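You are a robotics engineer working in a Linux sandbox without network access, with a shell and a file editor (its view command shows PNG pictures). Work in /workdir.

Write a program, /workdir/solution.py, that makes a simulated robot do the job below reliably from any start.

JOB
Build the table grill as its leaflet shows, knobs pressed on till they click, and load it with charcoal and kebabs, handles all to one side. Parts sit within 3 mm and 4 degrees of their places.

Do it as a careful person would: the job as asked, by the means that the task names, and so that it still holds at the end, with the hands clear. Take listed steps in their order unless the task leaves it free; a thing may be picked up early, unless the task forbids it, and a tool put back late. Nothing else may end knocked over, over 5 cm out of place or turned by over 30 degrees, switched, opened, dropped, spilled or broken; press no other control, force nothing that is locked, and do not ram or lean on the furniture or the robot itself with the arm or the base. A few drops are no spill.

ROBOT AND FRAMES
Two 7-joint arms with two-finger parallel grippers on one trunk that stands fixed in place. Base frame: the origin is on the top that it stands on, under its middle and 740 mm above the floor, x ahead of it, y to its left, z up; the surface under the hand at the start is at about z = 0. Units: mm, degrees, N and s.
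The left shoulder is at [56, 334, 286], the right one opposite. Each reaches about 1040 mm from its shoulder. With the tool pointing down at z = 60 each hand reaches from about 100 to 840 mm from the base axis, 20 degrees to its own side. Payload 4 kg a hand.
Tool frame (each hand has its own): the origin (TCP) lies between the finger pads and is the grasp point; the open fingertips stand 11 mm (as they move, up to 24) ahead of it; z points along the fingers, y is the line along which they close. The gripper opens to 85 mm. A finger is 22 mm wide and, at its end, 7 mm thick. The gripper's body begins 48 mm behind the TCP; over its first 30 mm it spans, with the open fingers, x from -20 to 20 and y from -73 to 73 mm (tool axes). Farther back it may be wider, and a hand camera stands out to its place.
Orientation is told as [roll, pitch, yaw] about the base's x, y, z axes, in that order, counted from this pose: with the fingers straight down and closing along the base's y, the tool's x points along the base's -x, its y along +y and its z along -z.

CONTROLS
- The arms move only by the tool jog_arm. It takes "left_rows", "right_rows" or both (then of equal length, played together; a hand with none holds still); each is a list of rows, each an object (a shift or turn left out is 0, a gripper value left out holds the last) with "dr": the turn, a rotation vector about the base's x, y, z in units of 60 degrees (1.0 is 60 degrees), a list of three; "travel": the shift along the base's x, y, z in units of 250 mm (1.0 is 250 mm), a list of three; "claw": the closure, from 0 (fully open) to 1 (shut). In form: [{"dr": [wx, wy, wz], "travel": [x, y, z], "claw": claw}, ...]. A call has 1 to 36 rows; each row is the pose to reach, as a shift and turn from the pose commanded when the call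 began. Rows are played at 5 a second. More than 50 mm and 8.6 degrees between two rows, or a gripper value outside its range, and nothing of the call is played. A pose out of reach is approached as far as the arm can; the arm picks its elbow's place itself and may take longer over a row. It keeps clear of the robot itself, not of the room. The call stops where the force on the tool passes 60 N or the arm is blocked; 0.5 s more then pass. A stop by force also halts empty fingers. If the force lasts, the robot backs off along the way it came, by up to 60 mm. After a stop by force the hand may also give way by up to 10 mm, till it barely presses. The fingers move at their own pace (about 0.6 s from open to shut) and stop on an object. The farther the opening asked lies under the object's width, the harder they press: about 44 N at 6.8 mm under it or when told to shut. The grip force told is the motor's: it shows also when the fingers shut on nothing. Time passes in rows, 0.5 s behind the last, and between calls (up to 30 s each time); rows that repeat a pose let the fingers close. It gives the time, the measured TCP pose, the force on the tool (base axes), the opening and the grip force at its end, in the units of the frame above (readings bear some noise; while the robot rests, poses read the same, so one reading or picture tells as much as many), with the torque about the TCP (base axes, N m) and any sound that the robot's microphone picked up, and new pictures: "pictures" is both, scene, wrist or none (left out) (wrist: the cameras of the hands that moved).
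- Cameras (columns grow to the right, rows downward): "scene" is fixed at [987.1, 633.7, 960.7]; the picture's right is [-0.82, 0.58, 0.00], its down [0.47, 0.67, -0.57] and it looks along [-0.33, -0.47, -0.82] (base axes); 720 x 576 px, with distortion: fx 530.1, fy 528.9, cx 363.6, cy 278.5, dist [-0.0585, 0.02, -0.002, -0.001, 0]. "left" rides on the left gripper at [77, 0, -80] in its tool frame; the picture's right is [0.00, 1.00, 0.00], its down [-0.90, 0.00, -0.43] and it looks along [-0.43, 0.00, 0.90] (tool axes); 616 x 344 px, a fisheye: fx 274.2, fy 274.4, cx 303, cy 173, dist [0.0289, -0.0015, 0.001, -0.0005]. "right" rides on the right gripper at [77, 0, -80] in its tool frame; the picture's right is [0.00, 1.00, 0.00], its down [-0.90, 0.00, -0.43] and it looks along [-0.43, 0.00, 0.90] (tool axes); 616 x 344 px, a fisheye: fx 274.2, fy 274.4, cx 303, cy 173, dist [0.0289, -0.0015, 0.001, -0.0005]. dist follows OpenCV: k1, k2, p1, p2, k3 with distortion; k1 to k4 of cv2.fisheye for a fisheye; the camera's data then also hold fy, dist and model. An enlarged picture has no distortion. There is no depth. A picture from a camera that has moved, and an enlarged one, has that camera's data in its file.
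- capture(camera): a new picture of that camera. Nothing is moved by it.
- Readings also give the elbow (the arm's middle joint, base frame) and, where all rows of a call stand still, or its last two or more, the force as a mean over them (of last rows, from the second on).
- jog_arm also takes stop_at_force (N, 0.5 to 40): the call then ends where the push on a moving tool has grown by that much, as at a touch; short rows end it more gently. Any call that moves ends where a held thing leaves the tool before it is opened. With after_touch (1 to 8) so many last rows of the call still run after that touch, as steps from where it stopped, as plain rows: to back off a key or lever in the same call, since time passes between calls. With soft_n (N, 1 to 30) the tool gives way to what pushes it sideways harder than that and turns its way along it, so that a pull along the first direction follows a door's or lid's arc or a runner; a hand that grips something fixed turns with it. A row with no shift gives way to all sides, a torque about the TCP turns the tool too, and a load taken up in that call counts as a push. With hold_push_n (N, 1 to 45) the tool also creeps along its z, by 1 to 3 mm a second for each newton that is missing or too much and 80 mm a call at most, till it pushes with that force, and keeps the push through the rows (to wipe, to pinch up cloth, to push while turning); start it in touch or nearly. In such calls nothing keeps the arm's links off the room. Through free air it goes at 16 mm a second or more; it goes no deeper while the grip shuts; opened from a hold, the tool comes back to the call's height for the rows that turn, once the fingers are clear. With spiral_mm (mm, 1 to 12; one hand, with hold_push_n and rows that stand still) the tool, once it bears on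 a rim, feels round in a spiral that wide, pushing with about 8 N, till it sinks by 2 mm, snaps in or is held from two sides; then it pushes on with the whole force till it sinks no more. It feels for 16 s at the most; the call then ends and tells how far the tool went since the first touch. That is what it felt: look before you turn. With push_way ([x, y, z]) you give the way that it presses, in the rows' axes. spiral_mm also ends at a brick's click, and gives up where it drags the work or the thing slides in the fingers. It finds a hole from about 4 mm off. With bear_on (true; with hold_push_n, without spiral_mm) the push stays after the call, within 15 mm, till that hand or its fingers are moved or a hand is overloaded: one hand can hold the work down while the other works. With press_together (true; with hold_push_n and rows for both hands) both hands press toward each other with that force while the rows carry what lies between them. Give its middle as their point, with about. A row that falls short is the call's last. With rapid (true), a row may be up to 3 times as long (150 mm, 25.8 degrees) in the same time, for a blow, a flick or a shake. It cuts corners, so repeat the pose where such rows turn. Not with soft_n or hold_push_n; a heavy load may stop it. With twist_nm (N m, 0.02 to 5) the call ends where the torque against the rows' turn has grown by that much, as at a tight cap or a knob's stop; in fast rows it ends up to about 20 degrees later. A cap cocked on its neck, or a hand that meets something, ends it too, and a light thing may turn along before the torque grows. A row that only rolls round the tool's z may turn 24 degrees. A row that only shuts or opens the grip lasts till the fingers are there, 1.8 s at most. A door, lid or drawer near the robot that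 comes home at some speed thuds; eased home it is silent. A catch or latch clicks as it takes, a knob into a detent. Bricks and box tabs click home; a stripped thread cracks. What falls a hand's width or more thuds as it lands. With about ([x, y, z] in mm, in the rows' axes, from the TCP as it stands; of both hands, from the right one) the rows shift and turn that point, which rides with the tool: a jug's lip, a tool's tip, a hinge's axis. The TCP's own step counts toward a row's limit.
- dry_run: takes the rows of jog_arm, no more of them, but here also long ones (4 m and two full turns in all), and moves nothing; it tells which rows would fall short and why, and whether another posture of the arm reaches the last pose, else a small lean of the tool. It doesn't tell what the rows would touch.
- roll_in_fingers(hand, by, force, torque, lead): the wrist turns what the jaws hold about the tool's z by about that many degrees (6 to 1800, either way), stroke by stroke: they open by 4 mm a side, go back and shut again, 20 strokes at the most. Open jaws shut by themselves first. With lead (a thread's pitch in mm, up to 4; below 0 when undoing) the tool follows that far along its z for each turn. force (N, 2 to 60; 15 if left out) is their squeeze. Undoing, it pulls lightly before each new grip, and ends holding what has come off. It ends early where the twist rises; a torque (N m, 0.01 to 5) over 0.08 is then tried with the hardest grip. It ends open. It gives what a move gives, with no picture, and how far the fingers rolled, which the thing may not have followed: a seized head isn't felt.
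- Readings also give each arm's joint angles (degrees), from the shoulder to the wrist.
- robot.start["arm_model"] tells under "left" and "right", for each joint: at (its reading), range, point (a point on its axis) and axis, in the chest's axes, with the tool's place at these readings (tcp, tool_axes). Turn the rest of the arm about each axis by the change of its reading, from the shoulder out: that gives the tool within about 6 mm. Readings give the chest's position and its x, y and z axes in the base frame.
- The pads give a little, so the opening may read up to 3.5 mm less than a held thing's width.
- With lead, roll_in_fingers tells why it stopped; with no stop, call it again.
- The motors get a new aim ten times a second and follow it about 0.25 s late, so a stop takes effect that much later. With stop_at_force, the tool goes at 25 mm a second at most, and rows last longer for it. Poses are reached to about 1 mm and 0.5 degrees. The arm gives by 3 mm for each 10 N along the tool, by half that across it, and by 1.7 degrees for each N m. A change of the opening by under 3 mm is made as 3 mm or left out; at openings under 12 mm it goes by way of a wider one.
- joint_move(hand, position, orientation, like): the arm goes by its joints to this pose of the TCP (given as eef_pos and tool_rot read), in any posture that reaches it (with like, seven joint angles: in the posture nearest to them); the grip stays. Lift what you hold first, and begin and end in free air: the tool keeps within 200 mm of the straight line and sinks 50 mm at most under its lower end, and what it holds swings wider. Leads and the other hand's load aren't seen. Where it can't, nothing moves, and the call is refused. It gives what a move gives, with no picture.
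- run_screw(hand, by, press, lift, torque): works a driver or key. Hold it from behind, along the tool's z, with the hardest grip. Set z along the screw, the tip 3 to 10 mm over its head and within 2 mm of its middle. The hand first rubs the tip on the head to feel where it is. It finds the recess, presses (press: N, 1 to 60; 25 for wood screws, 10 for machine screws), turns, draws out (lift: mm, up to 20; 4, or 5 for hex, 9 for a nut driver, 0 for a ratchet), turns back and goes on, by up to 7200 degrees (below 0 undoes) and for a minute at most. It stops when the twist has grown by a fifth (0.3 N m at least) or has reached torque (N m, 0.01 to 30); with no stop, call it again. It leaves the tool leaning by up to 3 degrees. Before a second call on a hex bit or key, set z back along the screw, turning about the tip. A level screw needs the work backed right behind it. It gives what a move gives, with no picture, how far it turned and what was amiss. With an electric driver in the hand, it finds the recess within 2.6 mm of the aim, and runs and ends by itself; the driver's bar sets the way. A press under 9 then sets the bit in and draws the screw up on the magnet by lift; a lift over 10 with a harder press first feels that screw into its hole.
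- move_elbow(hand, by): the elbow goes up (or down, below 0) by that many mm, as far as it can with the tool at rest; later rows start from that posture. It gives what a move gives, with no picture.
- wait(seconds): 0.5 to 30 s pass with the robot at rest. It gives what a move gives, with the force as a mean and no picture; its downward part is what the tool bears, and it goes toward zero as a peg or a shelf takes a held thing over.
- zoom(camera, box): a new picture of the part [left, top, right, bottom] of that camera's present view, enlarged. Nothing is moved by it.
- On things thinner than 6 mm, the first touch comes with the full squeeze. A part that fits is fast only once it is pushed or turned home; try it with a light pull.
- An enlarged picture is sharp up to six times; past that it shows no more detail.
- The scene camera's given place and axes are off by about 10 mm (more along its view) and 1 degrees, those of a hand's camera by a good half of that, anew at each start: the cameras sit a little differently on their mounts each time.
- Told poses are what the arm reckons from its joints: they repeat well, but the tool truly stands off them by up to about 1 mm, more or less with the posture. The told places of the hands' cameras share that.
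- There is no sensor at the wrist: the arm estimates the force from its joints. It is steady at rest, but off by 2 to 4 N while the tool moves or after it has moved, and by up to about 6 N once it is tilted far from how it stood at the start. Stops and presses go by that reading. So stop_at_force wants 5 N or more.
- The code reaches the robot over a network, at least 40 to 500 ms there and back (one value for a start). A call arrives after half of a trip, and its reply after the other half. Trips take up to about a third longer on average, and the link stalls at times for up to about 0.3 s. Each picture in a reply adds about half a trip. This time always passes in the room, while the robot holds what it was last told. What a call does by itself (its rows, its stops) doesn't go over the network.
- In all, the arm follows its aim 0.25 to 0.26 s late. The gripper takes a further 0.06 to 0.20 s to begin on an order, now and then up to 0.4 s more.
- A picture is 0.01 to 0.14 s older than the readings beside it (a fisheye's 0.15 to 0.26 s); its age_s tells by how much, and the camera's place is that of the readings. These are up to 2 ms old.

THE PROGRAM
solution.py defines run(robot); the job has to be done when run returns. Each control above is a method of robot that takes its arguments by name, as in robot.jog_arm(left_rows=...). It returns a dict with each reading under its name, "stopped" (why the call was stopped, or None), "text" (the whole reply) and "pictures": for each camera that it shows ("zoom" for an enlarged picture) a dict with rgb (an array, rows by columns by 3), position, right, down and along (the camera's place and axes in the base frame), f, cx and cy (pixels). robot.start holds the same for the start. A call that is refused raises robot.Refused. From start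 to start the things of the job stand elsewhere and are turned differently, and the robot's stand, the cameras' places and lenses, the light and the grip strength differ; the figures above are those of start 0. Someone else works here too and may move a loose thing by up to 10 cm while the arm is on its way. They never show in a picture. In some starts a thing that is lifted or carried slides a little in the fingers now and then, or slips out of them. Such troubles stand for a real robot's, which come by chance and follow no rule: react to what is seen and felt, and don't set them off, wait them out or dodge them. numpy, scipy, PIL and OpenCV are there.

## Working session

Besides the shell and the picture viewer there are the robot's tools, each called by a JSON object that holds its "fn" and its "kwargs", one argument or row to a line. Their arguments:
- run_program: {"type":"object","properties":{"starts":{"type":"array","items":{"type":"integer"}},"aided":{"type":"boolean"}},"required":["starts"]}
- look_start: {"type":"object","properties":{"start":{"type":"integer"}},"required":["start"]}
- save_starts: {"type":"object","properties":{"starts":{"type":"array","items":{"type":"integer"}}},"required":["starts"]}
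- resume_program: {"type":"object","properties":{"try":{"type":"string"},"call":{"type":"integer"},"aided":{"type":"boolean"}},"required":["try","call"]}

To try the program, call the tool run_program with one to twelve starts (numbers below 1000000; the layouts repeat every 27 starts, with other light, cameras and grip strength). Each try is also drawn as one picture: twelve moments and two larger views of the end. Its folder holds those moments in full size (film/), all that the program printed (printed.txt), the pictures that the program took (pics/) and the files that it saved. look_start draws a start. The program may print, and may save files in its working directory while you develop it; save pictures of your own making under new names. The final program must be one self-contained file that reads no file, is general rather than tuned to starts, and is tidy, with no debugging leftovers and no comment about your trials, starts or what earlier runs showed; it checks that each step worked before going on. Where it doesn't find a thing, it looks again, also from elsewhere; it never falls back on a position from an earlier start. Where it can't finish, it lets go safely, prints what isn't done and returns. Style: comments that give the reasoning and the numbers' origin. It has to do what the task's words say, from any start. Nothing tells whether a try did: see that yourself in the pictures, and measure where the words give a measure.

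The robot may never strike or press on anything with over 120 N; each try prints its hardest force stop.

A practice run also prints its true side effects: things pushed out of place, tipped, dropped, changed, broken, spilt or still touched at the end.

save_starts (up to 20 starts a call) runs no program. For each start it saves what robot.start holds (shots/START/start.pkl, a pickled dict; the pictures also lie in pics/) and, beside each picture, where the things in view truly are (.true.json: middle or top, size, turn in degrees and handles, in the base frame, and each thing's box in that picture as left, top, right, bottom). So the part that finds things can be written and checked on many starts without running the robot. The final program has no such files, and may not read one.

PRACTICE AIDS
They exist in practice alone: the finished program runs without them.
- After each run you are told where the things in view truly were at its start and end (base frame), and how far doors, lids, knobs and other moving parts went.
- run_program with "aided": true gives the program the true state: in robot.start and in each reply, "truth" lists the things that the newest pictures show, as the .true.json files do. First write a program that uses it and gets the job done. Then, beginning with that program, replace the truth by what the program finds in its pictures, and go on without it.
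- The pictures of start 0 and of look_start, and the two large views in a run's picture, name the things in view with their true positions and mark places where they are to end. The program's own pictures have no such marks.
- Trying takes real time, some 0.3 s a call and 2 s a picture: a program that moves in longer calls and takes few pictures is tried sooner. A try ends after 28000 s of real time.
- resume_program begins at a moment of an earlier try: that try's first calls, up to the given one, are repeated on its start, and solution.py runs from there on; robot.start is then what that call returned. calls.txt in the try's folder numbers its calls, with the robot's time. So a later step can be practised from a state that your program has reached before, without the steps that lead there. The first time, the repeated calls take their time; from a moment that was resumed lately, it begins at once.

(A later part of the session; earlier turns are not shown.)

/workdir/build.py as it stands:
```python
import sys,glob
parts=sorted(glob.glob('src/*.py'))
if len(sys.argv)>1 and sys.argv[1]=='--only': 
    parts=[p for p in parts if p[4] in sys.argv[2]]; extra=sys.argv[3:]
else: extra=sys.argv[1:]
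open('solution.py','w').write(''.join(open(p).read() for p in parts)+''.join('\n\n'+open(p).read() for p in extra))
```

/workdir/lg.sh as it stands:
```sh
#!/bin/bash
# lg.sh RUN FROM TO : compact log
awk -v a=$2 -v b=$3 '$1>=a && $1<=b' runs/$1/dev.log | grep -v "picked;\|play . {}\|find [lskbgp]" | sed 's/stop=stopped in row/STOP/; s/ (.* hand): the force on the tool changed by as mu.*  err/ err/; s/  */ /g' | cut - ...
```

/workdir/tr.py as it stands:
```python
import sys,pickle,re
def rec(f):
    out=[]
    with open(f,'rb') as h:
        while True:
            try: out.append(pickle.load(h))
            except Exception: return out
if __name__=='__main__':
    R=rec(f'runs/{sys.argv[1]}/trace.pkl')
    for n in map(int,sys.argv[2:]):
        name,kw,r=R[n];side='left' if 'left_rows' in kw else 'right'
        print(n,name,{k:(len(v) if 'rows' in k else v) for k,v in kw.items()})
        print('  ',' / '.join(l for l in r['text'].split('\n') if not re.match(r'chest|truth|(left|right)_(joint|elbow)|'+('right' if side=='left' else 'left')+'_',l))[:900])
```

```bash
cd /workdir; cat resume.sh; ls runs/024_start7/fits | tail -12; ls runs/024_start7/film; sed -n 255,266p runs/024_start7/calls.txt | cut -c1-200; cat dev/xl.py | head -40
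```

```text
#!/bin/bash
# resume.sh RUN CALL : build a solution that replays the recorded calls, then goes on live
python build.py dev/log.py dev/trace.py && sed -i "s#^REPLAY=None#REPLAY=('/workdir/runs/$1/trace.pkl',$2)#" solution.py
0249_pick.jpg
0252_held.jpg
0262_trouble.jpg
0283_trouble.jpg
0304_trouble.jpg
0327_trouble.jpg
0348_trouble.jpg
0369_trouble.jpg
0390_trouble.jpg
0411_trouble.jpg
0434_trouble.jpg
0455_trouble.jpg
00_0s.png
01_29s.png
02_74s.png
03_91s.png
04_176s.png
05_226s.png
06_325s.png
07_419s.png
08_583s.png
09_722s.png
10_953s.png
11_1016s.png
255 544.7 s jog_arm
256 545.7 s jog_arm
257 547.1 s jog_arm
258 548.1 s jog_arm
259 549.5 s jog_arm
260 551.7 s jog_arm
261 554.0 s jog_arm
262 555.2 s jog_arm
263 556.2 s jog_arm
264 557.2 s jog_arm
265 562.1 s jog_arm
266 562.2 s capture
np.set_printoptions(precision=1,suppress=True,linewidth=170)
class X:
    def __init__(s,robot):
        s.robot=robot;s.b=Bench(robot);s.L,s.R=s.b.hands;s.n=0
        for h in s.b.hands: h.unwind_shoulder()
        s.truth=robot.start['truth'];s.b.parts=[Part('leaflet',pose(380,100))]
        for t in s.truth:
            k=[k for k,w in (('frame','frame'),('pan','pan'),('grate','grate'),('long wall','long'),('short wall','short'),('briquette','briq'),('kebab','kebab')) if w in t['name']][0]
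            p=Part(k,pose(*t['centre'][:2],LIES_AT.get(k,0),t['yaw']-90*(k in('briquette','kebab')))@pose(-19.5*(k=='kebab')));p.t=t;s.b.parts.append(p)
    def see(s,name,near,tag=None,r=130):
        p=s.b.scene.lens.project(box((near[0]-r,near[0]+r),(near[1]-r,near[1]+r),(0,120)))
        lo,hi=np.clip(p.min(0),0,(720,576)),np.clip(p.max(0),0,(720,576))
        rep=s.robot.zoom(camera='scene',box=[*map(float,lo),*map(float,hi)])
        if tag: s.n+=1;cv2.imwrite('x%02d_%s.png'%(s.n,tag),rep['pictures']['zoom']['rgb'][:,:,::-1])
        return s.near(rep['truth'],name,near)
    def near(s,truth,name,near):
        return min((t for t in truth if name in t['name']),key=lambda t:np.hypot(*(np.array(t['centre'][:2])-near[:2])),default=None)
    def hsee(s,h,name,near,tag=None):
        rep=s.robot.capture(camera=h.side)
        if tag: s.n+=1;cv2.imwrite('x%02d_%s.png'%(s.n,tag),rep['pictures'][h.side]['rgb'][:,:,::-1])
        t=s.near(rep['truth'],name,near)
        if tag: print(tag,t and (t['centre'],t['yaw'],t['tilt']),'F',h.force,'gap',h.gap,'G',h.squeeze,'z %.1f'%h.pose[2,3],h.stopped and h.stopped[:110])
        return t
    def go(s,h,T,gap=None,z=260):
        s.b.go(h,T,gap)
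    def weigh(s,h):
        r=s.robot.wait(seconds=2);h.read(r);return h.force
    def best(s,h,Ts): return min(Ts,key=h.strain)
    def lay_flat(s,h,t,at,yaw):
        P=pose(*t['centre'][:2],10,t['yaw']);g=GRIPS['short wall'][6]
        Tp=s.best(h,[P@q@g.tool for q in turns('pan')])
        s.go(h,raised(Tp,60),22);h.travel([Tp]);h.set_gap(0);h.travel([raised(Tp,130)]);f1=s.weigh(h);p=[p for p in s.b.parts if getattr(p,'t',0) is t][0];h.load=p;h.hold=inverse(Tp)@P
        Q=s.best(h,[pose(*at,1,yaw)@turn(x=25)@q@g.tool for q in turns('pan')])
        s.go(h,Q,z=235);h.set_gap(60);h.load=None;s.b.parts.remove(p);h.travel([shifted(Q@pose(z=-40),(0,0,30))]);s.go(h,raised(Tp,130));print('weight',f1-s.weigh(h))
_rd0=Hand.read
def _rd(s,r):
    _rd0(s,r)
    if s.side=='right' and s.elbow[1]<-345 or 'leant' in r.get('text',''): print('  elbow',s.elbow,np.degrees(s.angles),s.pose[:3,3],'leant' in r.get('text',''))
Hand.read=_rd
```

View /workdir/runs/024_start7/film.png

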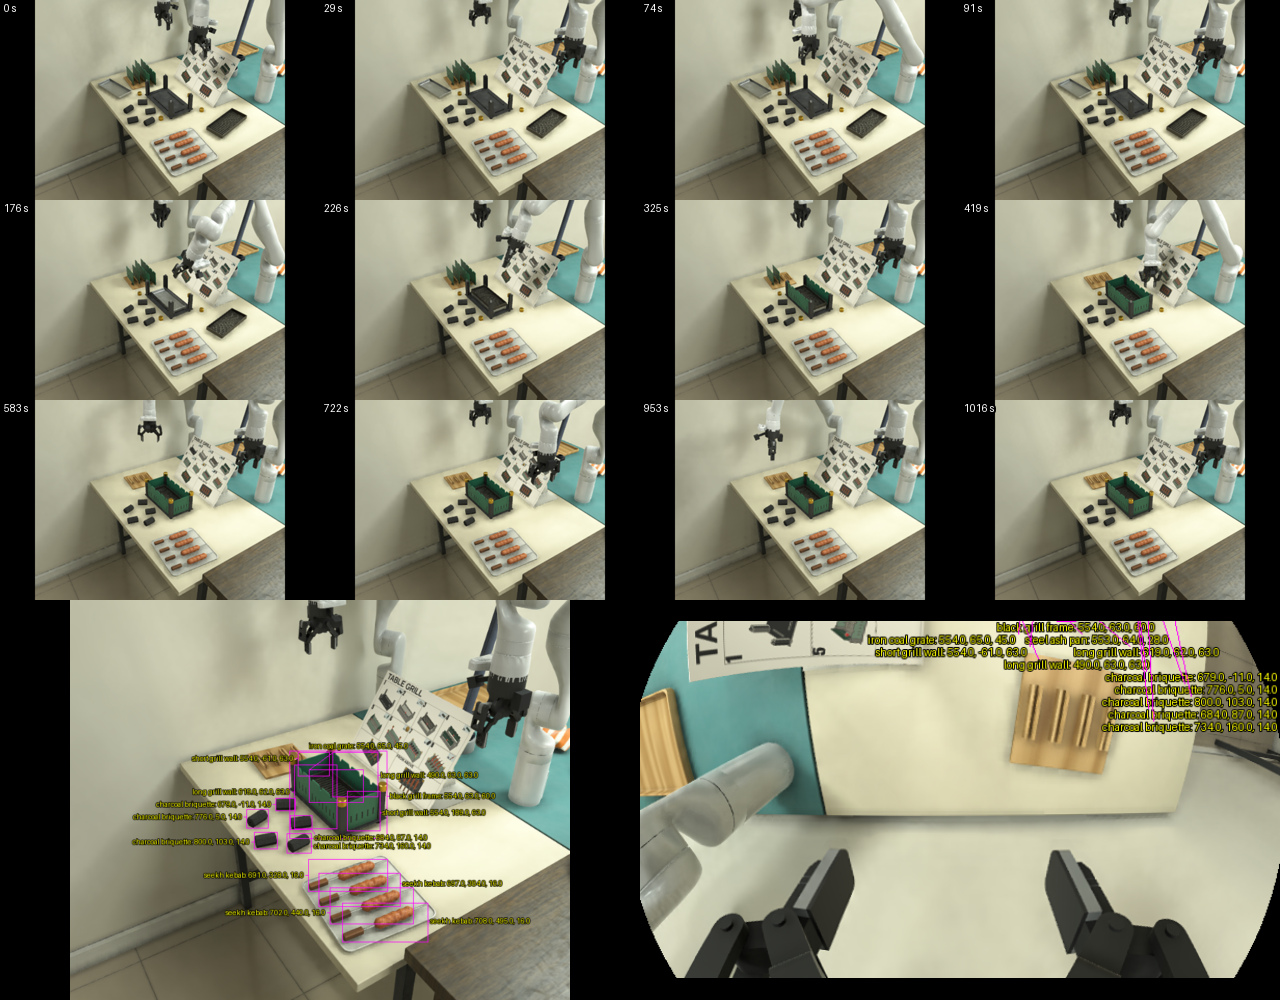

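```bash
cd /workdir; cp solution.py /tmp/sol_dev.py; cat > solution.py <<'E'
import numpy as np, cv2
def run(robot):
    def jog(d,n=2,claw=None,**k):
        rows=[{'travel':[x/250*(i+1)/n for x in d],**({} if claw is None else {'claw':claw})} for i in range(n)]
        r=robot.jog_arm(left_rows=rows,**k)
        print(d,k,r['left_eef_pos'],r['left_tool_rot'],'F',r['left_force'],r['left_finger_gap'],r.get('heard'),(r['stopped'] or '')[:30]);return r
    def see(tag):
        r=robot.zoom(camera='left',box=[243,150,363,270]);cv2.imwrite(tag+'_h.png',r['pictures']['zoom']['rgb'][:,:,::-1])
        r=robot.zoom(camera='scene',box=[315,180,435,300]);cv2.imwrite(tag+'_s.png',r['pictures']['zoom']['rgb'][:,:,::-1])
    see('a')
    jog((0,0,-24));jog((0,0,-10),5,stop_at_force=9)
    jog((0,0,0),8,hold_push_n=35,push_way=[0,0,-1])
    jog((0,0,0),8,hold_push_n=45,push_way=[0,0,-1])
    jog((0,0,15))
    jog((3,0,0));jog((0,0,-10));jog((0,0,-10),5,stop_at_force=9)
    jog((0,0,0),8,hold_push_n=35,push_way=[0,0,-1])
    jog((0,0,30))
    see('b')
E

```

```text
(no output)
```

{"fn": "resume_program", "kwargs": {
  "try": "024_start7",
  "call": 262,
  "aided": true
}}

```text
start 7: the program ran to its end; ended at 571 s after 14 calls; force stops 0; side effects: none; picture: runs/025_start7/film.png
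truly, at the start (base frame, mm): black grill frame middle [554.0, 63.0, 60.0], turned 90.0 degrees; steel ash pan middle [752.0, -245.0, 10.0], turned 104.0 degrees; iron coal grate middle [403.0, 387.0, 13.0], turned 11.0 degrees; long grill wall middle [547.0, -252.0, 55.0], turned 84.0 degrees; short grill wall middle [630.0, -261.0, 55.0], turned 84.0 degrees; long grill wall middle [505.0, -248.0, 55.0], turned 84.0 degrees; short grill wall middle [589.0, -257.0, 55.0], turned 84.0 degrees; charcoal briquette middle [679.0, -11.0, 14.0], turned -120.0 degrees; charcoal briquette middle [776.0, 5.0, 14.0], turned 108.0 degrees; charcoal briquette middle [800.0, 103.0, 14.0], turned 76.0 degrees; charcoal briquette middle [684.0, 87.0, 14.0], turned -109.0 degrees; charcoal briquette middle [734.0, 160.0, 14.0], turned 97.0 degrees; seekh kebab middle [691.0, 328.0, 16.0], turned 84.0 degrees; seekh kebab middle [697.0, 384.0, 16.0], turned 84.0 degrees; seekh kebab middle [702.0, 440.0, 16.0], turned 84.0 degrees; seekh kebab middle [708.0, 495.0, 16.0], turned 84.0 degrees
truly, at the end (base frame, mm): black grill frame middle [554.0, 63.0, 60.0], turned 90.0 degrees; steel ash pan middle [554.0, 64.0, 28.0], turned 90.0 degrees; iron coal grate middle [554.0, 65.0, 45.0], turned 90.0 degrees; long grill wall middle [619.0, 62.0, 63.0], turned -90.0 degrees; short grill wall middle [554.0, -61.0, 63.0], turned 180.0 degrees; long grill wall middle [490.0, 63.0, 63.0], turned -90.0 degrees; short grill wall middle [554.0, 189.0, 63.0], turned 179.0 degrees; charcoal briquette middle [679.0, -11.0, 14.0], turned -120.0 degrees; charcoal briquette middle [776.0, 5.0, 14.0], turned 108.0 degrees; charcoal briquette middle [800.0, 103.0, 14.0], turned 76.0 degrees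; charcoal briquette middle [684.0, 87.0, 14.0], turned -109.0 degrees; charcoal briquette middle [734.0, 160.0, 14.0], turned 97.0 degrees; seekh kebab middle [691.0, 328.0, 16.0], turned 84.0 degrees; seekh kebab middle [697.0, 384.0, 16.0], turned 84.0 degrees; seekh kebab middle [702.0, 440.0, 16.0], turned 84.0 degrees; seekh kebab middle [708.0, 495.0, 16.0], turned 84.0 degrees
(0, 0, -24) {} [485.6, -60.8, 158.2] [0.0, -11.4, 179.9] F [2.2, 2.1, -0.6] 0.0 None 
(0, 0, -10) {'stop_at_force': 9} [486.3, -61.0, 153.8] [0.0, -11.3, 179.9] F [3.7, 2.2, 0.7] 0.0 None stopped in row 5 (left hand): 
(0, 0, 0) {'hold_push_n': 35, 'push_way': [0, 0, -1]} [486.6, -60.9, 152.6] [0.4, -10.7, 179.8] F [-6.7, 9.5, 35.1] 0.0 None 
(0, 0, 0) {'hold_push_n': 45, 'push_way': [0, 0, -1]} [486.5, -60.9, 152.5] [0.5, -10.5, 179.8] F [-9.4, 11.7, 44.5] 0.0 None 
(0, 0, 15) {} [486.7, -60.9, 152.7] [0.3, -10.8, 179.8] F [-3.0, 6.3, 23.1] 0.0 None 
(3, 0, 0) {} [486.9, -61.0, 152.7] [0.2, -11.2, 179.8] F [-6.2, 7.4, 23.8] 0.0 None 
(0, 0, -10) {} [486.8, -61.0, 152.6] [0.3, -11.0, 179.8] F [-10.5, 11.2, 37.5] 0.0 None 
(0, 0, -10) {'stop_at_force': 9} [488.7, -61.1, 153.6] [0.2, -10.9, 179.8] F [1.8, 1.4, 3.6] 0.0 None stopped in row 4 (left hand): 
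(0, 0, 0) {'hold_push_n': 35, 'push_way': [0, 0, -1]} [489.9, -61.2, 152.3] [0.3, -10.6, 179.8] F [-7.0, 9.7, 35.0] 0.0 None 
(0, 0, 30) {} [489.0, -60.9, 159.2] [-0.1, -11.2, 179.8] F [1.5, 0.8, -2.2] 0.0 None
```

```bash
cd /workdir/runs/025_start7; python -c "
import cv2,numpy as np
I=[cv2.imread(n+'.png') for n in ('a_h','a_s','b_h','b_s')]
I=[cv2.resize(i,(int(i.shape[1]*500/i.shape[0]),500)) for i in I]
cv2.imwrite('/workdir/view/v.png',np.vstack([np.hstack(I[:2]),np.hstack(I[2:])]))"; cd /workdir; python - <<'E'
from tr import rec
R=rec('runs/024_start7/trace.pkl')
for n in range(230,300):
    r=R[n][2]
    if r.get('heard') or 'hear' in r.get('text','') or 'sound' in r.get('text',''): print(n,r.get('heard'),[l for l in r['text'].split('\n') if 'hear' in l or 'sound' in l])
E
```

```text
242 snap ['heard: snap']
```

View /workdir/view/v.png

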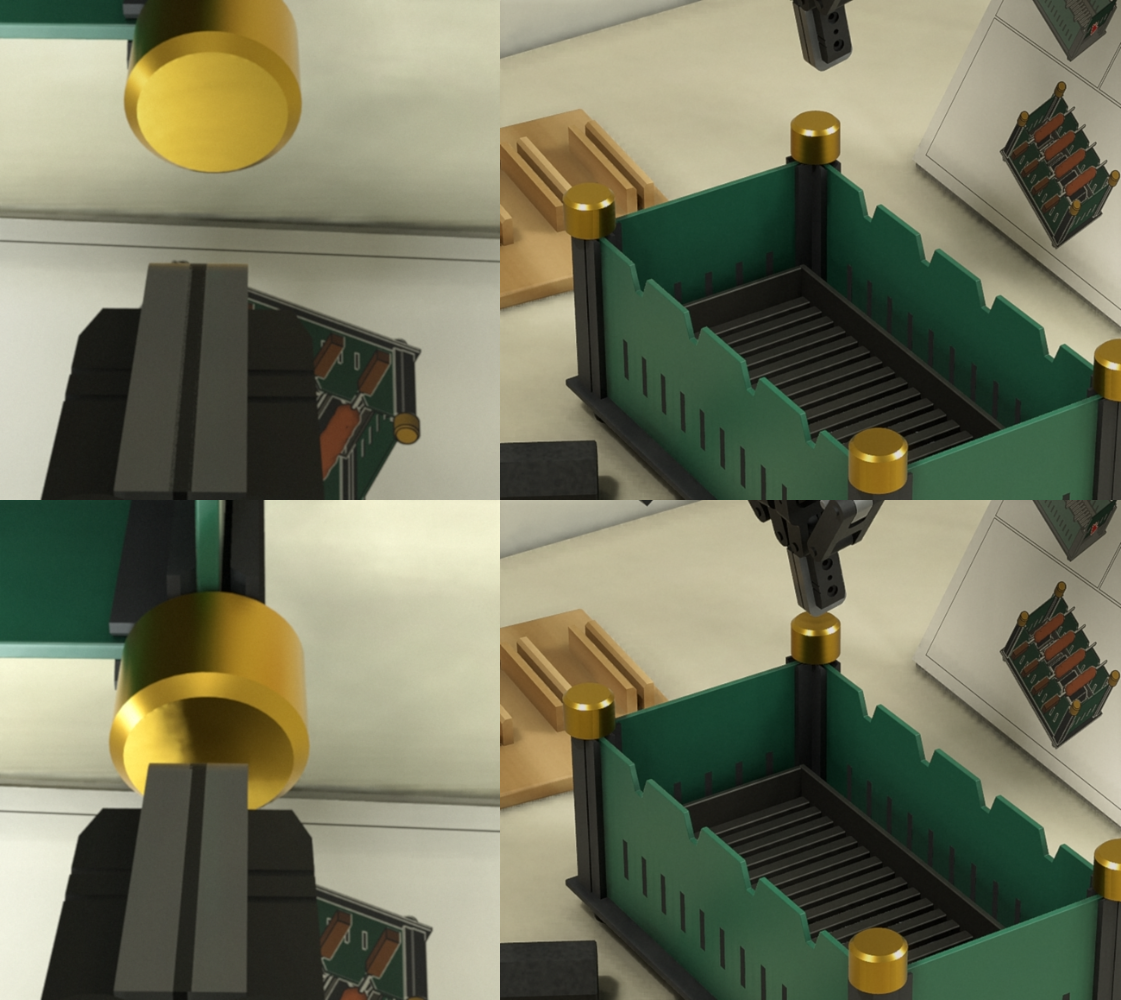

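```bash
cd /workdir; cat > solution.py <<'E'
import numpy as np, cv2
def run(robot):
    def jog(d,n=2,claw=None,**k):
        rows=[{'travel':[x/250*(i+1)/n for x in d],**({} if claw is None else {'claw':claw})} for i in range(n)]
        r=robot.jog_arm(left_rows=rows,**k)
        print(d,k,r['left_eef_pos'],r['left_tool_rot'],'F',r['left_force'],r['left_finger_gap'],r.get('heard'),(r['stopped'] or '')[:30]);return r
    def see(tag):
        r=robot.zoom(camera='scene',box=[370,195,410,235]);cv2.imwrite(tag+'_s.png',r['pictures']['zoom']['rgb'][:,:,::-1])
        r=robot.zoom(camera='scene',box=[316,213,356,253]);cv2.imwrite(tag+'_t.png',r['pictures']['zoom']['rgb'][:,:,::-1])
    see('a')
    jog((6.5,0,0),claw=0.56);r=jog((0,0,-30),4)
    r=jog((0,0,135.5-r['left_eef_pos'][2]),4,stop_at_force=9)
    jog((0,0,0),claw=1)
    for k in range(6): jog((0,0,1.5),1)
    see('b')
    jog((0,0,-16),8,stop_at_force=9)
    jog((0,0,0),8,hold_push_n=25,push_way=[0,0,-1])
    see('c')
E

```

```text
(no output)
```

{"fn": "resume_program", "kwargs": {
  "try": "024_start7",
  "call": 262,
  "aided": true
}}

```text
start 7: the program ran to its end; ended at 571 s after 18 calls; force stops 0; side effects: sigri frame is still touched; sigri knob is still touched; picture: runs/026_start7/film.png
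truly, at the start (base frame, mm): black grill frame middle [554.0, 63.0, 60.0], turned 90.0 degrees; steel ash pan middle [752.0, -245.0, 10.0], turned 104.0 degrees; iron coal grate middle [403.0, 387.0, 13.0], turned 11.0 degrees; long grill wall middle [547.0, -252.0, 55.0], turned 84.0 degrees; short grill wall middle [630.0, -261.0, 55.0], turned 84.0 degrees; long grill wall middle [505.0, -248.0, 55.0], turned 84.0 degrees; short grill wall middle [589.0, -257.0, 55.0], turned 84.0 degrees; charcoal briquette middle [679.0, -11.0, 14.0], turned -120.0 degrees; charcoal briquette middle [776.0, 5.0, 14.0], turned 108.0 degrees; charcoal briquette middle [800.0, 103.0, 14.0], turned 76.0 degrees; charcoal briquette middle [684.0, 87.0, 14.0], turned -109.0 degrees; charcoal briquette middle [734.0, 160.0, 14.0], turned 97.0 degrees; seekh kebab middle [691.0, 328.0, 16.0], turned 84.0 degrees; seekh kebab middle [697.0, 384.0, 16.0], turned 84.0 degrees; seekh kebab middle [702.0, 440.0, 16.0], turned 84.0 degrees; seekh kebab middle [708.0, 495.0, 16.0], turned 84.0 degrees
truly, at the end (base frame, mm): black grill frame middle [554.0, 63.0, 60.0], turned 90.0 degrees; steel ash pan middle [553.0, 64.0, 28.0], turned 90.0 degrees; iron coal grate middle [554.0, 65.0, 45.0], turned 90.0 degrees; long grill wall middle [619.0, 62.0, 63.0], turned -90.0 degrees; short grill wall middle [554.0, -61.0, 63.0], turned 180.0 degrees; long grill wall middle [490.0, 63.0, 63.0], turned -90.0 degrees; short grill wall middle [554.0, 189.0, 63.0], turned 179.0 degrees; charcoal briquette middle [679.0, -11.0, 14.0], turned -120.0 degrees; charcoal briquette middle [776.0, 5.0, 14.0], turned 108.0 degrees; charcoal briquette middle [800.0, 103.0, 14.0], turned 76.0 degrees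; charcoal briquette middle [684.0, 87.0, 14.0], turned -109.0 degrees; charcoal briquette middle [734.0, 160.0, 14.0], turned 97.0 degrees; seekh kebab middle [691.0, 328.0, 16.0], turned 84.0 degrees; seekh kebab middle [697.0, 384.0, 16.0], turned 84.0 degrees; seekh kebab middle [702.0, 440.0, 16.0], turned 84.0 degrees; seekh kebab middle [708.0, 495.0, 16.0], turned 84.0 degrees
(6.5, 0, 0) {} [492.4, -61.0, 183.0] [0.1, -11.3, 179.9] F [2.5, 0.4, -0.7] 38.1 None 
(0, 0, -30) {} [492.5, -60.9, 152.7] [0.1, -11.3, 179.9] F [2.7, 3.6, 1.4] 38.1 None 
(0, 0, -17.19999999999999) {'stop_at_force': 9} [492.4, -60.5, 135.2] [0.0, -11.4, 179.9] F [1.1, 2.3, 1.1] 38.1 None 
(0, 0, 0) {} [492.4, -61.1, 135.8] [0.1, -11.3, 179.9] F [0.9, 1.6, -0.5] 24.9 None 
(0, 0, 1.5) {} [492.5, -61.2, 136.8] [0.0, -11.3, 179.9] F [0.9, 1.4, -0.5] 24.9 None 
(0, 0, 1.5) {} [492.3, -61.1, 138.5] [0.1, -11.3, 179.9] F [2.0, 0.4, -0.6] 24.9 None 
(0, 0, 1.5) {} [492.3, -61.1, 139.5] [0.1, -11.3, 179.9] F [2.8, 1.1, -1.4] 24.9 None 
(0, 0, 1.5) {} [492.2, -61.0, 141.4] [0.0, -11.3, 179.9] F [3.0, 0.1, -1.7] 24.9 None 
(0, 0, 1.5) {} [492.2, -61.0, 142.8] [0.1, -11.3, 179.9] F [3.5, 1.1, -1.0] 24.9 None 
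(0, 0, 1.5) {} [492.4, -61.0, 145.0] [0.1, -11.3, 179.9] F [3.1, 3.1, -2.0] 24.9 None 
(0, 0, -16) {'stop_at_force': 9} [492.8, -61.4, 135.6] [0.0, -11.4, 179.9] F [1.9, 1.4, 0.7] 24.9 None stopped in row 8 (left hand): 
(0, 0, 0) {'hold_push_n': 25, 'push_way': [0, 0, -1]} [493.2, -61.8, 133.2] [0.3, -11.1, 179.8] F [-3.4, 6.1, 24.7] 24.9 None
```

```bash
cd /workdir/runs/026_start7; python -c "
import cv2,numpy as np
I=[cv2.imread(n+'.png') for n in ('a_s','a_t','b_s','c_s')]
I=[cv2.resize((255*(i/255.)**.6).astype(np.uint8),(int(i.shape[1]*600/i.shape[0]),600),interpolation=cv2.INTER_CUBIC) for i in I]
cv2.imwrite('/workdir/view/v.png',np.vstack([np.hstack(I[:2]),np.hstack(I[2:])]))"; cd /workdir; ./lg.sh 024_start7 40 195 230 | grep -v "locate\|suggest"
```

```text
 50 calibrated [553.3 63.7 -0.0 | 89.6 0.0] ['[-1.5 0.1 1.5]', '[1.5 -0.1 2.3]']
 52 leaflet ['[349.6 24.4 0.0 | -2.4 0.0]']
 52 PICK pan right [752.0 -244.7 0.0 | 103.4 0.0] lean 6 / 6 w 1.6 cpu 30
 55 play r [9.0] err [-0.2 -0.2 0.1] F [0.3 1.0 1.9] M [-1.6 1.1 0.3] gap 21.9 G 0
 57 to [0.0 0.0 18.0 | 0.0 0.0]
 58 ~ steel ash pan [554.0 63.0 141.0 90.0 1.0]
 60 measure in hand [0.7 -1.4 0.4 0.1 -0.2 -0.1] F [-0.1 -0.2 -0.7] frame [-0.2 0.5 -0.1 0.1] 0.99/74 0.99/109 0.99/122 0.86/608 
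 61 ~ steel ash pan [553.0 63.0 137.0 90.0 0.0]
 62 ~ steel ash pan [554.0 63.0 31.0 90.0 0.0]
 62 play r [9.0] err [-0.1 0.5 4.0] F [-1.1 0.4 7.4] M [-3.1 0.5 -0.6] gap 2.7 G 33
 63 play r [9.0] err [-0.1 0.5 4.0] F [-1.0 0.5 7.3] M [-3.4 0.6 -0.6] gap 2.7 G 33
 66 measure in hand [-1.3 0.6 0.4 -0.3 0.0 0.0] F [-0.7 0.5 -1.1] frame [-0.3 -0.1 0.0 -0.0] 1.00/75 0.99/121 1.00/126 0.86/609 
 68 play r [9.0] err [0.1 -0.3 3.2] F [-1.9 0.3 6.3] M [-4.8 1.9 -0.4] gap 2.7 G 33
 69 ~ steel ash pan [553.0 64.0 28.0 90.0 0.0]
 72 measure SEATED [0.7 0.3 0.2 0.0 0.1 0.0] TRUE [1.0 1.0 0.0] (meas [0.7 0.3 0.2]) tilt 0 frame [0.4 -0.0 0.3 -0.0] 1.00/116 0.87/358 0.96/135 0.87/627 
 84 measure REVIEW [0.1 0.3 0.9 -2.0 0.7 -0.3] TRUE [1.0 1.0 0.0] (meas [0.3 0.6 0.9]) tilt 0 frame [0.0 -1.7 0.1 -0.0] 0.97/144 0.88/647 0.91/144 0.84/679 0.71/133 0.91/717 
 84 PICK grate left [403.4 386.2 0.0 | 11.4 0.0] lean 6 / 6 w 3 cpu 35
 87 play l [9.0] err [-0.1 -0.5 0.4] F [2.3 2.3 -0.1] M [-3.9 3.8 0.6] gap 22.8 G 0
 89 to [0.0 0.0 32.0 | 0.0 0.0]
 90 ~ iron coal grate [555.0 66.0 144.0 89.0 1.0]
 92 measure in hand [-0.3 -0.3 -0.5 0.9 0.4 0.0] F [2.0 0.7 -3.6] frame [0.2 1.7 0.6 -0.0] 0.99/113 0.92/128 0.81/131 0.80/546 
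 93 ~ iron coal grate [554.0 67.0 140.0 89.0 0.0]
 94 ~ iron coal grate [554.0 65.0 45.0 90.0 0.0]
 94 play l [9.0] err [-0.4 -0.8 1.1] F [2.2 -1.8 0.7] M [-1.2 4.0 -1.5] gap 3.3 G 34
 98 measure SEATED [-0.4 1.0 -1.1 0.0 -0.3 -0.4] TRUE [2.0 0.0 -3.0] (meas [-0.5 1.0 -1.1]) tilt 0 frame [-1.0 -0.1 -0.5 -0.0] 0.93/121 0.92/510 0.99/135 0.81/589 
109 measure REVIEW [1.8 0.1 0.4 0.1 0.1 -0.0] TRUE [2.0 0.0 -3.0] (meas [1.8 0.1 0.4]) tilt 0 frame [0.4 -0.8 0.2 0.0] 0.71/137 0.88/626 0.97/144 0.90/583 0.66/144 0.90/563 
109 PICK long wall right [546.1 -251.7 10.0 | -95.9 0.0] lean 18 / 18 w 3 cpu 38
113 play r [9.0] err [-0.0 0.3 0.7] F [-0.3 2.0 2.4] M [-3.3 -0.6 -1.0] gap 21.9 G 0
115 to [0.0 -65.0 18.0 | 0.0 0.0]
116 ~ long grill wall [620.0 62.0 177.0 -90.0 0.0]
118 measure in hand [0.3 -0.1 -1.0 -0.0 0.4 0.0] F [-0.1 1.2 -0.7] frame [-0.1 0.7 -0.6 0.0] 0.99/134 0.98/250 0.99/184 0.83/564 
119 ~ long grill wall [618.0 63.0 171.0 -90.0 0.0]
120 ~ long grill wall [619.0 63.0 63.0 -90.0 0.0]
120 play r [9.0] err [0.0 -0.3 1.9] F [-0.5 1.4 4.0] M [-4.7 0.2 -1.7] gap 2.7 G 34
124 measure SEATED [-0.7 -0.3 0.7 0.2 0.2 0.2] TRUE [-1.0 0.0 0.0] (meas [-0.5 -0.5 0.7]) tilt 0 frame [0.8 -0.0 0.7 -0.0] 1.00/180 0.90/301 0.98/173 0.79/522 
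124 PICK long wall right [504.4 -247.7 10.0 | 84.1 0.0] lean 0 / 0 w 3 cpu 40
126 swing right [304.9 -69.1 507.1] -> [328.1 -137.1 547.1] fault 68 -> 0
129 play r [9.0] err [-0.5 -0.4 -0.4] F [0.7 0.8 1.7] M [-1.8 0.7 1.4] gap 21.9 G 0
131 to [0.0 65.0 18.0 | 180.0 0.0]
132 ~ long grill wall [489.0 64.0 177.0 -91.0 0.0]
134 measure in hand [-0.1 -0.4 -1.6 0.1 0.0 0.1] F [0.0 1.5 -1.7] frame [-0.6 0.2 -0.4 0.1] 1.00/113 0.96/202 0.99/204 0.77/504 
135 ~ long grill wall [489.0 63.0 171.0 -90.0 0.0]
136 ~ long grill wall [489.0 64.0 63.0 -90.0 0.0]
136 play r [9.0] err [0.2 0.0 1.8] F [-0.5 1.8 3.1] M [-1.9 0.1 0.1] gap 2.7 G 33
140 measure SEATED [0.4 0.7 0.1 0.1 -0.2 0.1] TRUE [1.0 0.0 0.0] (meas [-0.2 -0.6 0.1]) tilt 0 frame [0.4 -0.5 0.4 -0.1] 1.00/166 0.81/240 1.00/103 0.78/465 
150 measure REVIEW [0.2 0.5 0.2 0.0 0.1 -0.0] TRUE [1.0 0.0 0.0] (meas [-0.2 -0.5 0.2]) tilt 0 frame [0.5 -0.3 -0.5 -0.0] 0.96/165 0.91/591 0.99/105 0.85/536 0.89/168 0.96/421 
150 measure REVIEW [-1.0 -0.4 0.7 -0.1 0.2 -0.0] TRUE [-1.0 0.0 0.0] (meas [-0.9 -0.3 0.7]) tilt 0 frame [0.0 -0.1 -0.3 0.0] 0.85/181 0.91/590 0.99/171 0.84/525 0.95/165 0.96/444 
150 PICK short wall right [588.6 -256.2 10.0 | -95.6 0.0] lean 24 / 24 w 3 cpu 44
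154 play r [9.0] err [-0.3 -0.1 0.2] F [0.3 0.5 1.7] M [-0.6 -0.5 0.1] gap 21.9 G 0
156 to [125.0 0.0 18.0 | -90.0 0.0]
157 ~ short grill wall [554.0 189.0 177.0 180.0 0.0]
159 measure in hand [0.5 -0.0 -1.0 -0.0 -0.2 -0.1] F [-1.8 0.9 -0.2] frame [-1.0 0.1 -0.1 -0.0] 1.00/119 1.00/184 0.98/117 0.81/509 
160 ~ short grill wall [554.0 188.0 171.0 180.0 0.0]
161 ~ short grill wall [554.0 189.0 63.0 179.0 0.0]
161 play r [9.0] err [0.3 -0.1 2.0] F [-1.1 0.6 3.0] M [-1.4 -3.7 1.0] gap 2.7 G 34
165 measure SEATED [0.1 0.3 0.5 -0.1 -0.2 -0.1] TRUE [1.0 0.0 0.0] (meas [0.4 0.1 0.5]) tilt 0 frame [0.1 0.4 0.7 0.0] 1.00/91 0.84/265 1.00/63 0.82/467 
165 PICK short wall right [629.8 -260.2 10.0 | 84.4 0.0] lean 0 / 0 w 3 cpu 46
169 play r [9.0] err [0.3 0.3 -0.6] F [-0.4 -0.1 1.5] M [-0.9 -1.7 1.6] gap 21.9 G 0
171 to [-125.0 0.0 18.0 | 90.0 0.0]
172 ~ short grill wall [554.0 -62.0 178.0 179.0 0.0]
174 measure in hand [-0.1 0.4 -0.1 -0.3 0.1 -0.1] F [-1.3 1.4 -0.1] frame [0.5 0.4 -0.5 0.0] 1.00/86 0.85/227 0.99/133 0.78/402 
175 ~ short grill wall [552.0 -62.0 171.0 179.0 0.0]
176 ~ short grill wall [554.0 -61.0 63.0 179.0 0.0]
176 play r [9.0] err [0.1 0.1 1.5] F [-0.8 0.6 4.6] M [-2.3 0.2 -1.2] gap 2.7 G 33
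180 measure SEATED [-0.1 -0.1 0.2 0.2 0.1 -0.0] TRUE [1.0 1.0 0.0] (meas [0.3 -0.0 0.2]) tilt 0 frame [0.0 -0.3 0.1 0.0] 1.00/103 0.87/290 1.00/37 0.82/369 
190 measure REVIEW [-0.2 0.6 0.7 0.3 0.0 -0.5] TRUE [1.0 0.0 0.0] (meas [0.4 0.2 0.7]) tilt 0 frame [0.2 -0.3 -0.4 -0.1] 0.74/46 0.86/570 1.00/112 0.87/463 0.98/103 0.86/435 
190 measure REVIEW [-0.2 0.0 0.6 0.4 -0.0 -0.2] TRUE [1.0 1.0 0.0] (meas [0.3 -0.2 0.6]) tilt 0 frame [0.0 -0.0 -0.0 -0.0] 1.00/112 0.86/570 0.94/47 0.86/463 0.93/44 0.86/435 
190 PICK knob left [403.5 71.4 0.0 | -120.0 0.0] lean 6 / 6 w 25 cpu 58
193 play l [9.0] err [0.2 0.3 0.1] F [1.7 1.7 -0.4] M [-3.2 2.3 0.9] gap 42.3 G 0
195 to [-125.0 -65.0 109.0 | 30.0 0.0]
```

View /workdir/view/v.png

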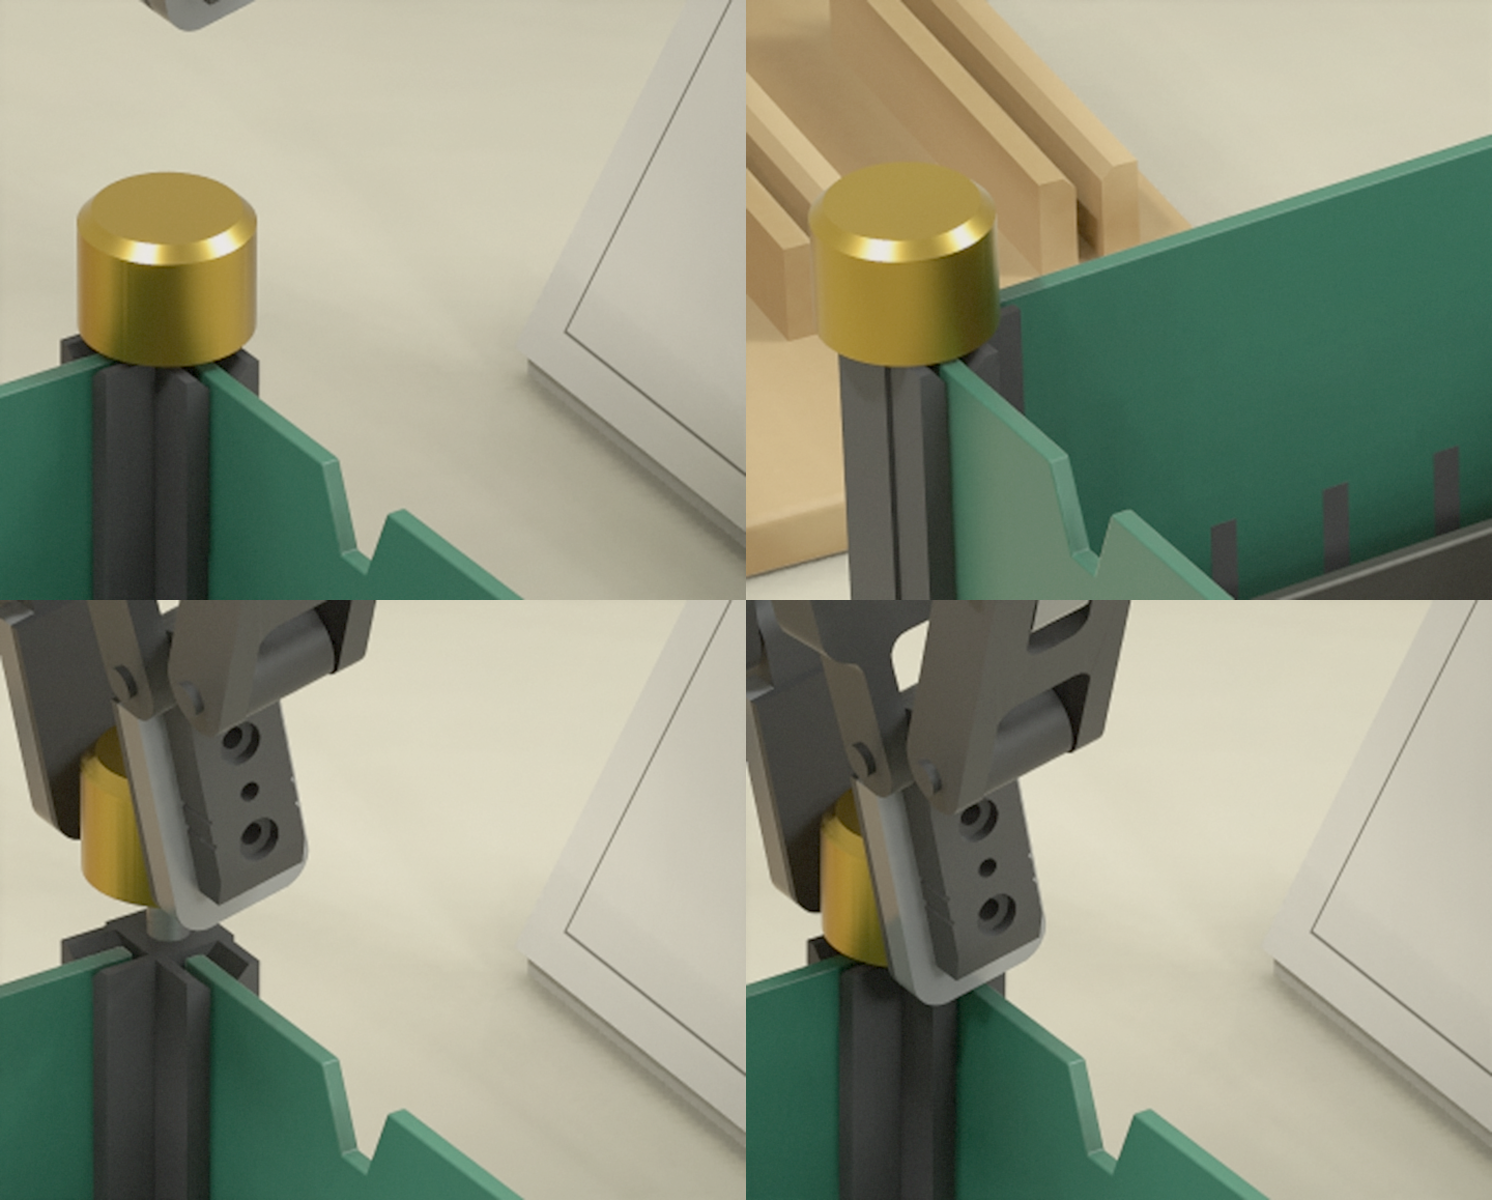

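```bash
cd /workdir; cat > /tmp/head.py <<'E'
import numpy as np, cv2
def run(robot):
    def jog(d,n=2,claw=None,dr=(0,0,0),**k):
        rows=[{'travel':[x/250*(i+1)/n for x in d],'dr':[x/60*(i+1)/n for x in dr],**({} if claw is None else {'claw':claw})} for i in range(n)]
        try: r=robot.jog_arm(left_rows=rows,**k)
        except robot.Refused as e: print('refused',e);return
        print(d,k,r['left_eef_pos'],r['left_tool_rot'],'F',r['left_force'],r['left_finger_gap'],r.get('heard'),(r['stopped'] or '')[:30]);return r
E
cp /tmp/head.py solution.py; cat >> solution.py <<'E'
    jog((0,0,-24));jog((0,0,-10),5,stop_at_force=9)
    jog((0,0,0),8,hold_push_n=35,push_way=[0,0,-1],soft_n=3)
    jog((0,0,0),8,hold_push_n=35,push_way=[0,0,-1])
    jog((-2,2,0),8,hold_push_n=35,push_way=[0,0,-1])
    jog((-2,2,0),8,hold_push_n=35,push_way=[0,0,-1])
    jog((0,0,0),8,hold_push_n=45,push_way=[0,0,-1])
    jog((-2,2,0),8,hold_push_n=45,push_way=[0,0,-1])
    jog((0,0,50))
E

```

```text
(no output)
```

{"fn": "resume_program", "kwargs": {
  "try": "024_start7",
  "call": 262
}}

```text
start 7: the program ran to its end; ended at 572 s after 9 calls; force stops 0; side effects: none; picture: runs/027_start7/film.png
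truly, at the start (base frame, mm): black grill frame middle [554.0, 63.0, 60.0], turned 90.0 degrees; steel ash pan middle [752.0, -245.0, 10.0], turned 104.0 degrees; iron coal grate middle [403.0, 387.0, 13.0], turned 11.0 degrees; long grill wall middle [547.0, -252.0, 55.0], turned 84.0 degrees; short grill wall middle [630.0, -261.0, 55.0], turned 84.0 degrees; long grill wall middle [505.0, -248.0, 55.0], turned 84.0 degrees; short grill wall middle [589.0, -257.0, 55.0], turned 84.0 degrees; charcoal briquette middle [679.0, -11.0, 14.0], turned -120.0 degrees; charcoal briquette middle [776.0, 5.0, 14.0], turned 108.0 degrees; charcoal briquette middle [800.0, 103.0, 14.0], turned 76.0 degrees; charcoal briquette middle [684.0, 87.0, 14.0], turned -109.0 degrees; charcoal briquette middle [734.0, 160.0, 14.0], turned 97.0 degrees; seekh kebab middle [691.0, 328.0, 16.0], turned 84.0 degrees; seekh kebab middle [697.0, 384.0, 16.0], turned 84.0 degrees; seekh kebab middle [702.0, 440.0, 16.0], turned 84.0 degrees; seekh kebab middle [708.0, 495.0, 16.0], turned 84.0 degrees
truly, at the end (base frame, mm): black grill frame middle [554.0, 63.0, 60.0], turned 90.0 degrees; steel ash pan middle [553.0, 64.0, 28.0], turned 90.0 degrees; iron coal grate middle [554.0, 65.0, 45.0], turned 90.0 degrees; long grill wall middle [619.0, 62.0, 63.0], turned -90.0 degrees; short grill wall middle [553.0, -61.0, 63.0], turned 180.0 degrees; long grill wall middle [490.0, 63.0, 63.0], turned -90.0 degrees; short grill wall middle [554.0, 189.0, 63.0], turned 179.0 degrees; charcoal briquette middle [679.0, -11.0, 14.0], turned -120.0 degrees; charcoal briquette middle [776.0, 5.0, 14.0], turned 108.0 degrees; charcoal briquette middle [800.0, 103.0, 14.0], turned 76.0 degrees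; charcoal briquette middle [684.0, 87.0, 14.0], turned -109.0 degrees; charcoal briquette middle [734.0, 160.0, 14.0], turned 97.0 degrees; seekh kebab middle [691.0, 328.0, 16.0], turned 84.0 degrees; seekh kebab middle [697.0, 384.0, 16.0], turned 84.0 degrees; seekh kebab middle [702.0, 440.0, 16.0], turned 84.0 degrees; seekh kebab middle [708.0, 495.0, 16.0], turned 84.0 degrees
(0, 0, -24) {} [485.5, -60.9, 158.7] [0.0, -11.4, 179.9] F [4.2, 2.0, -0.1] 0.0 None 
(0, 0, -10) {'stop_at_force': 9} [486.4, -61.1, 153.5] [0.1, -11.2, 179.9] F [1.9, 3.9, 7.9] 0.0 None 
(0, 0, 0) {'hold_push_n': 35, 'push_way': [0, 0, -1], 'soft_n': 3} [485.1, -60.6, 152.0] [1.0, -9.3, 179.7] F [-1.7, 4.7, 33.6] 0.0 snap 
(0, 0, 0) {'hold_push_n': 35, 'push_way': [0, 0, -1]} [485.1, -60.6, 152.0] [1.0, -9.3, 179.7] F [-1.6, 4.6, 33.7] 0.0 None 
(-2, 2, 0) {'hold_push_n': 35, 'push_way': [0, 0, -1]} [484.9, -60.4, 151.9] [1.4, -8.8, 179.6] F [2.6, 1.5, 35.3] 0.0 None 
(-2, 2, 0) {'hold_push_n': 35, 'push_way': [0, 0, -1]} [484.8, -60.3, 151.9] [1.6, -8.5, 179.6] F [5.7, -0.8, 35.7] 0.0 None 
(0, 0, 0) {'hold_push_n': 45, 'push_way': [0, 0, -1]} [484.7, -60.3, 151.8] [1.7, -8.4, 179.6] F [2.4, 2.2, 45.0] 0.0 None 
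(-2, 2, 0) {'hold_push_n': 45, 'push_way': [0, 0, -1]} [484.3, -59.9, 151.8] [2.1, -7.9, 179.5] F [6.3, -3.1, 44.7] 0.0 None 
(0, 0, 50) {} [475.7, -50.3, 167.6] [0.1, -10.4, 179.9] F [2.7, 2.1, -0.7] 0.0 None
```

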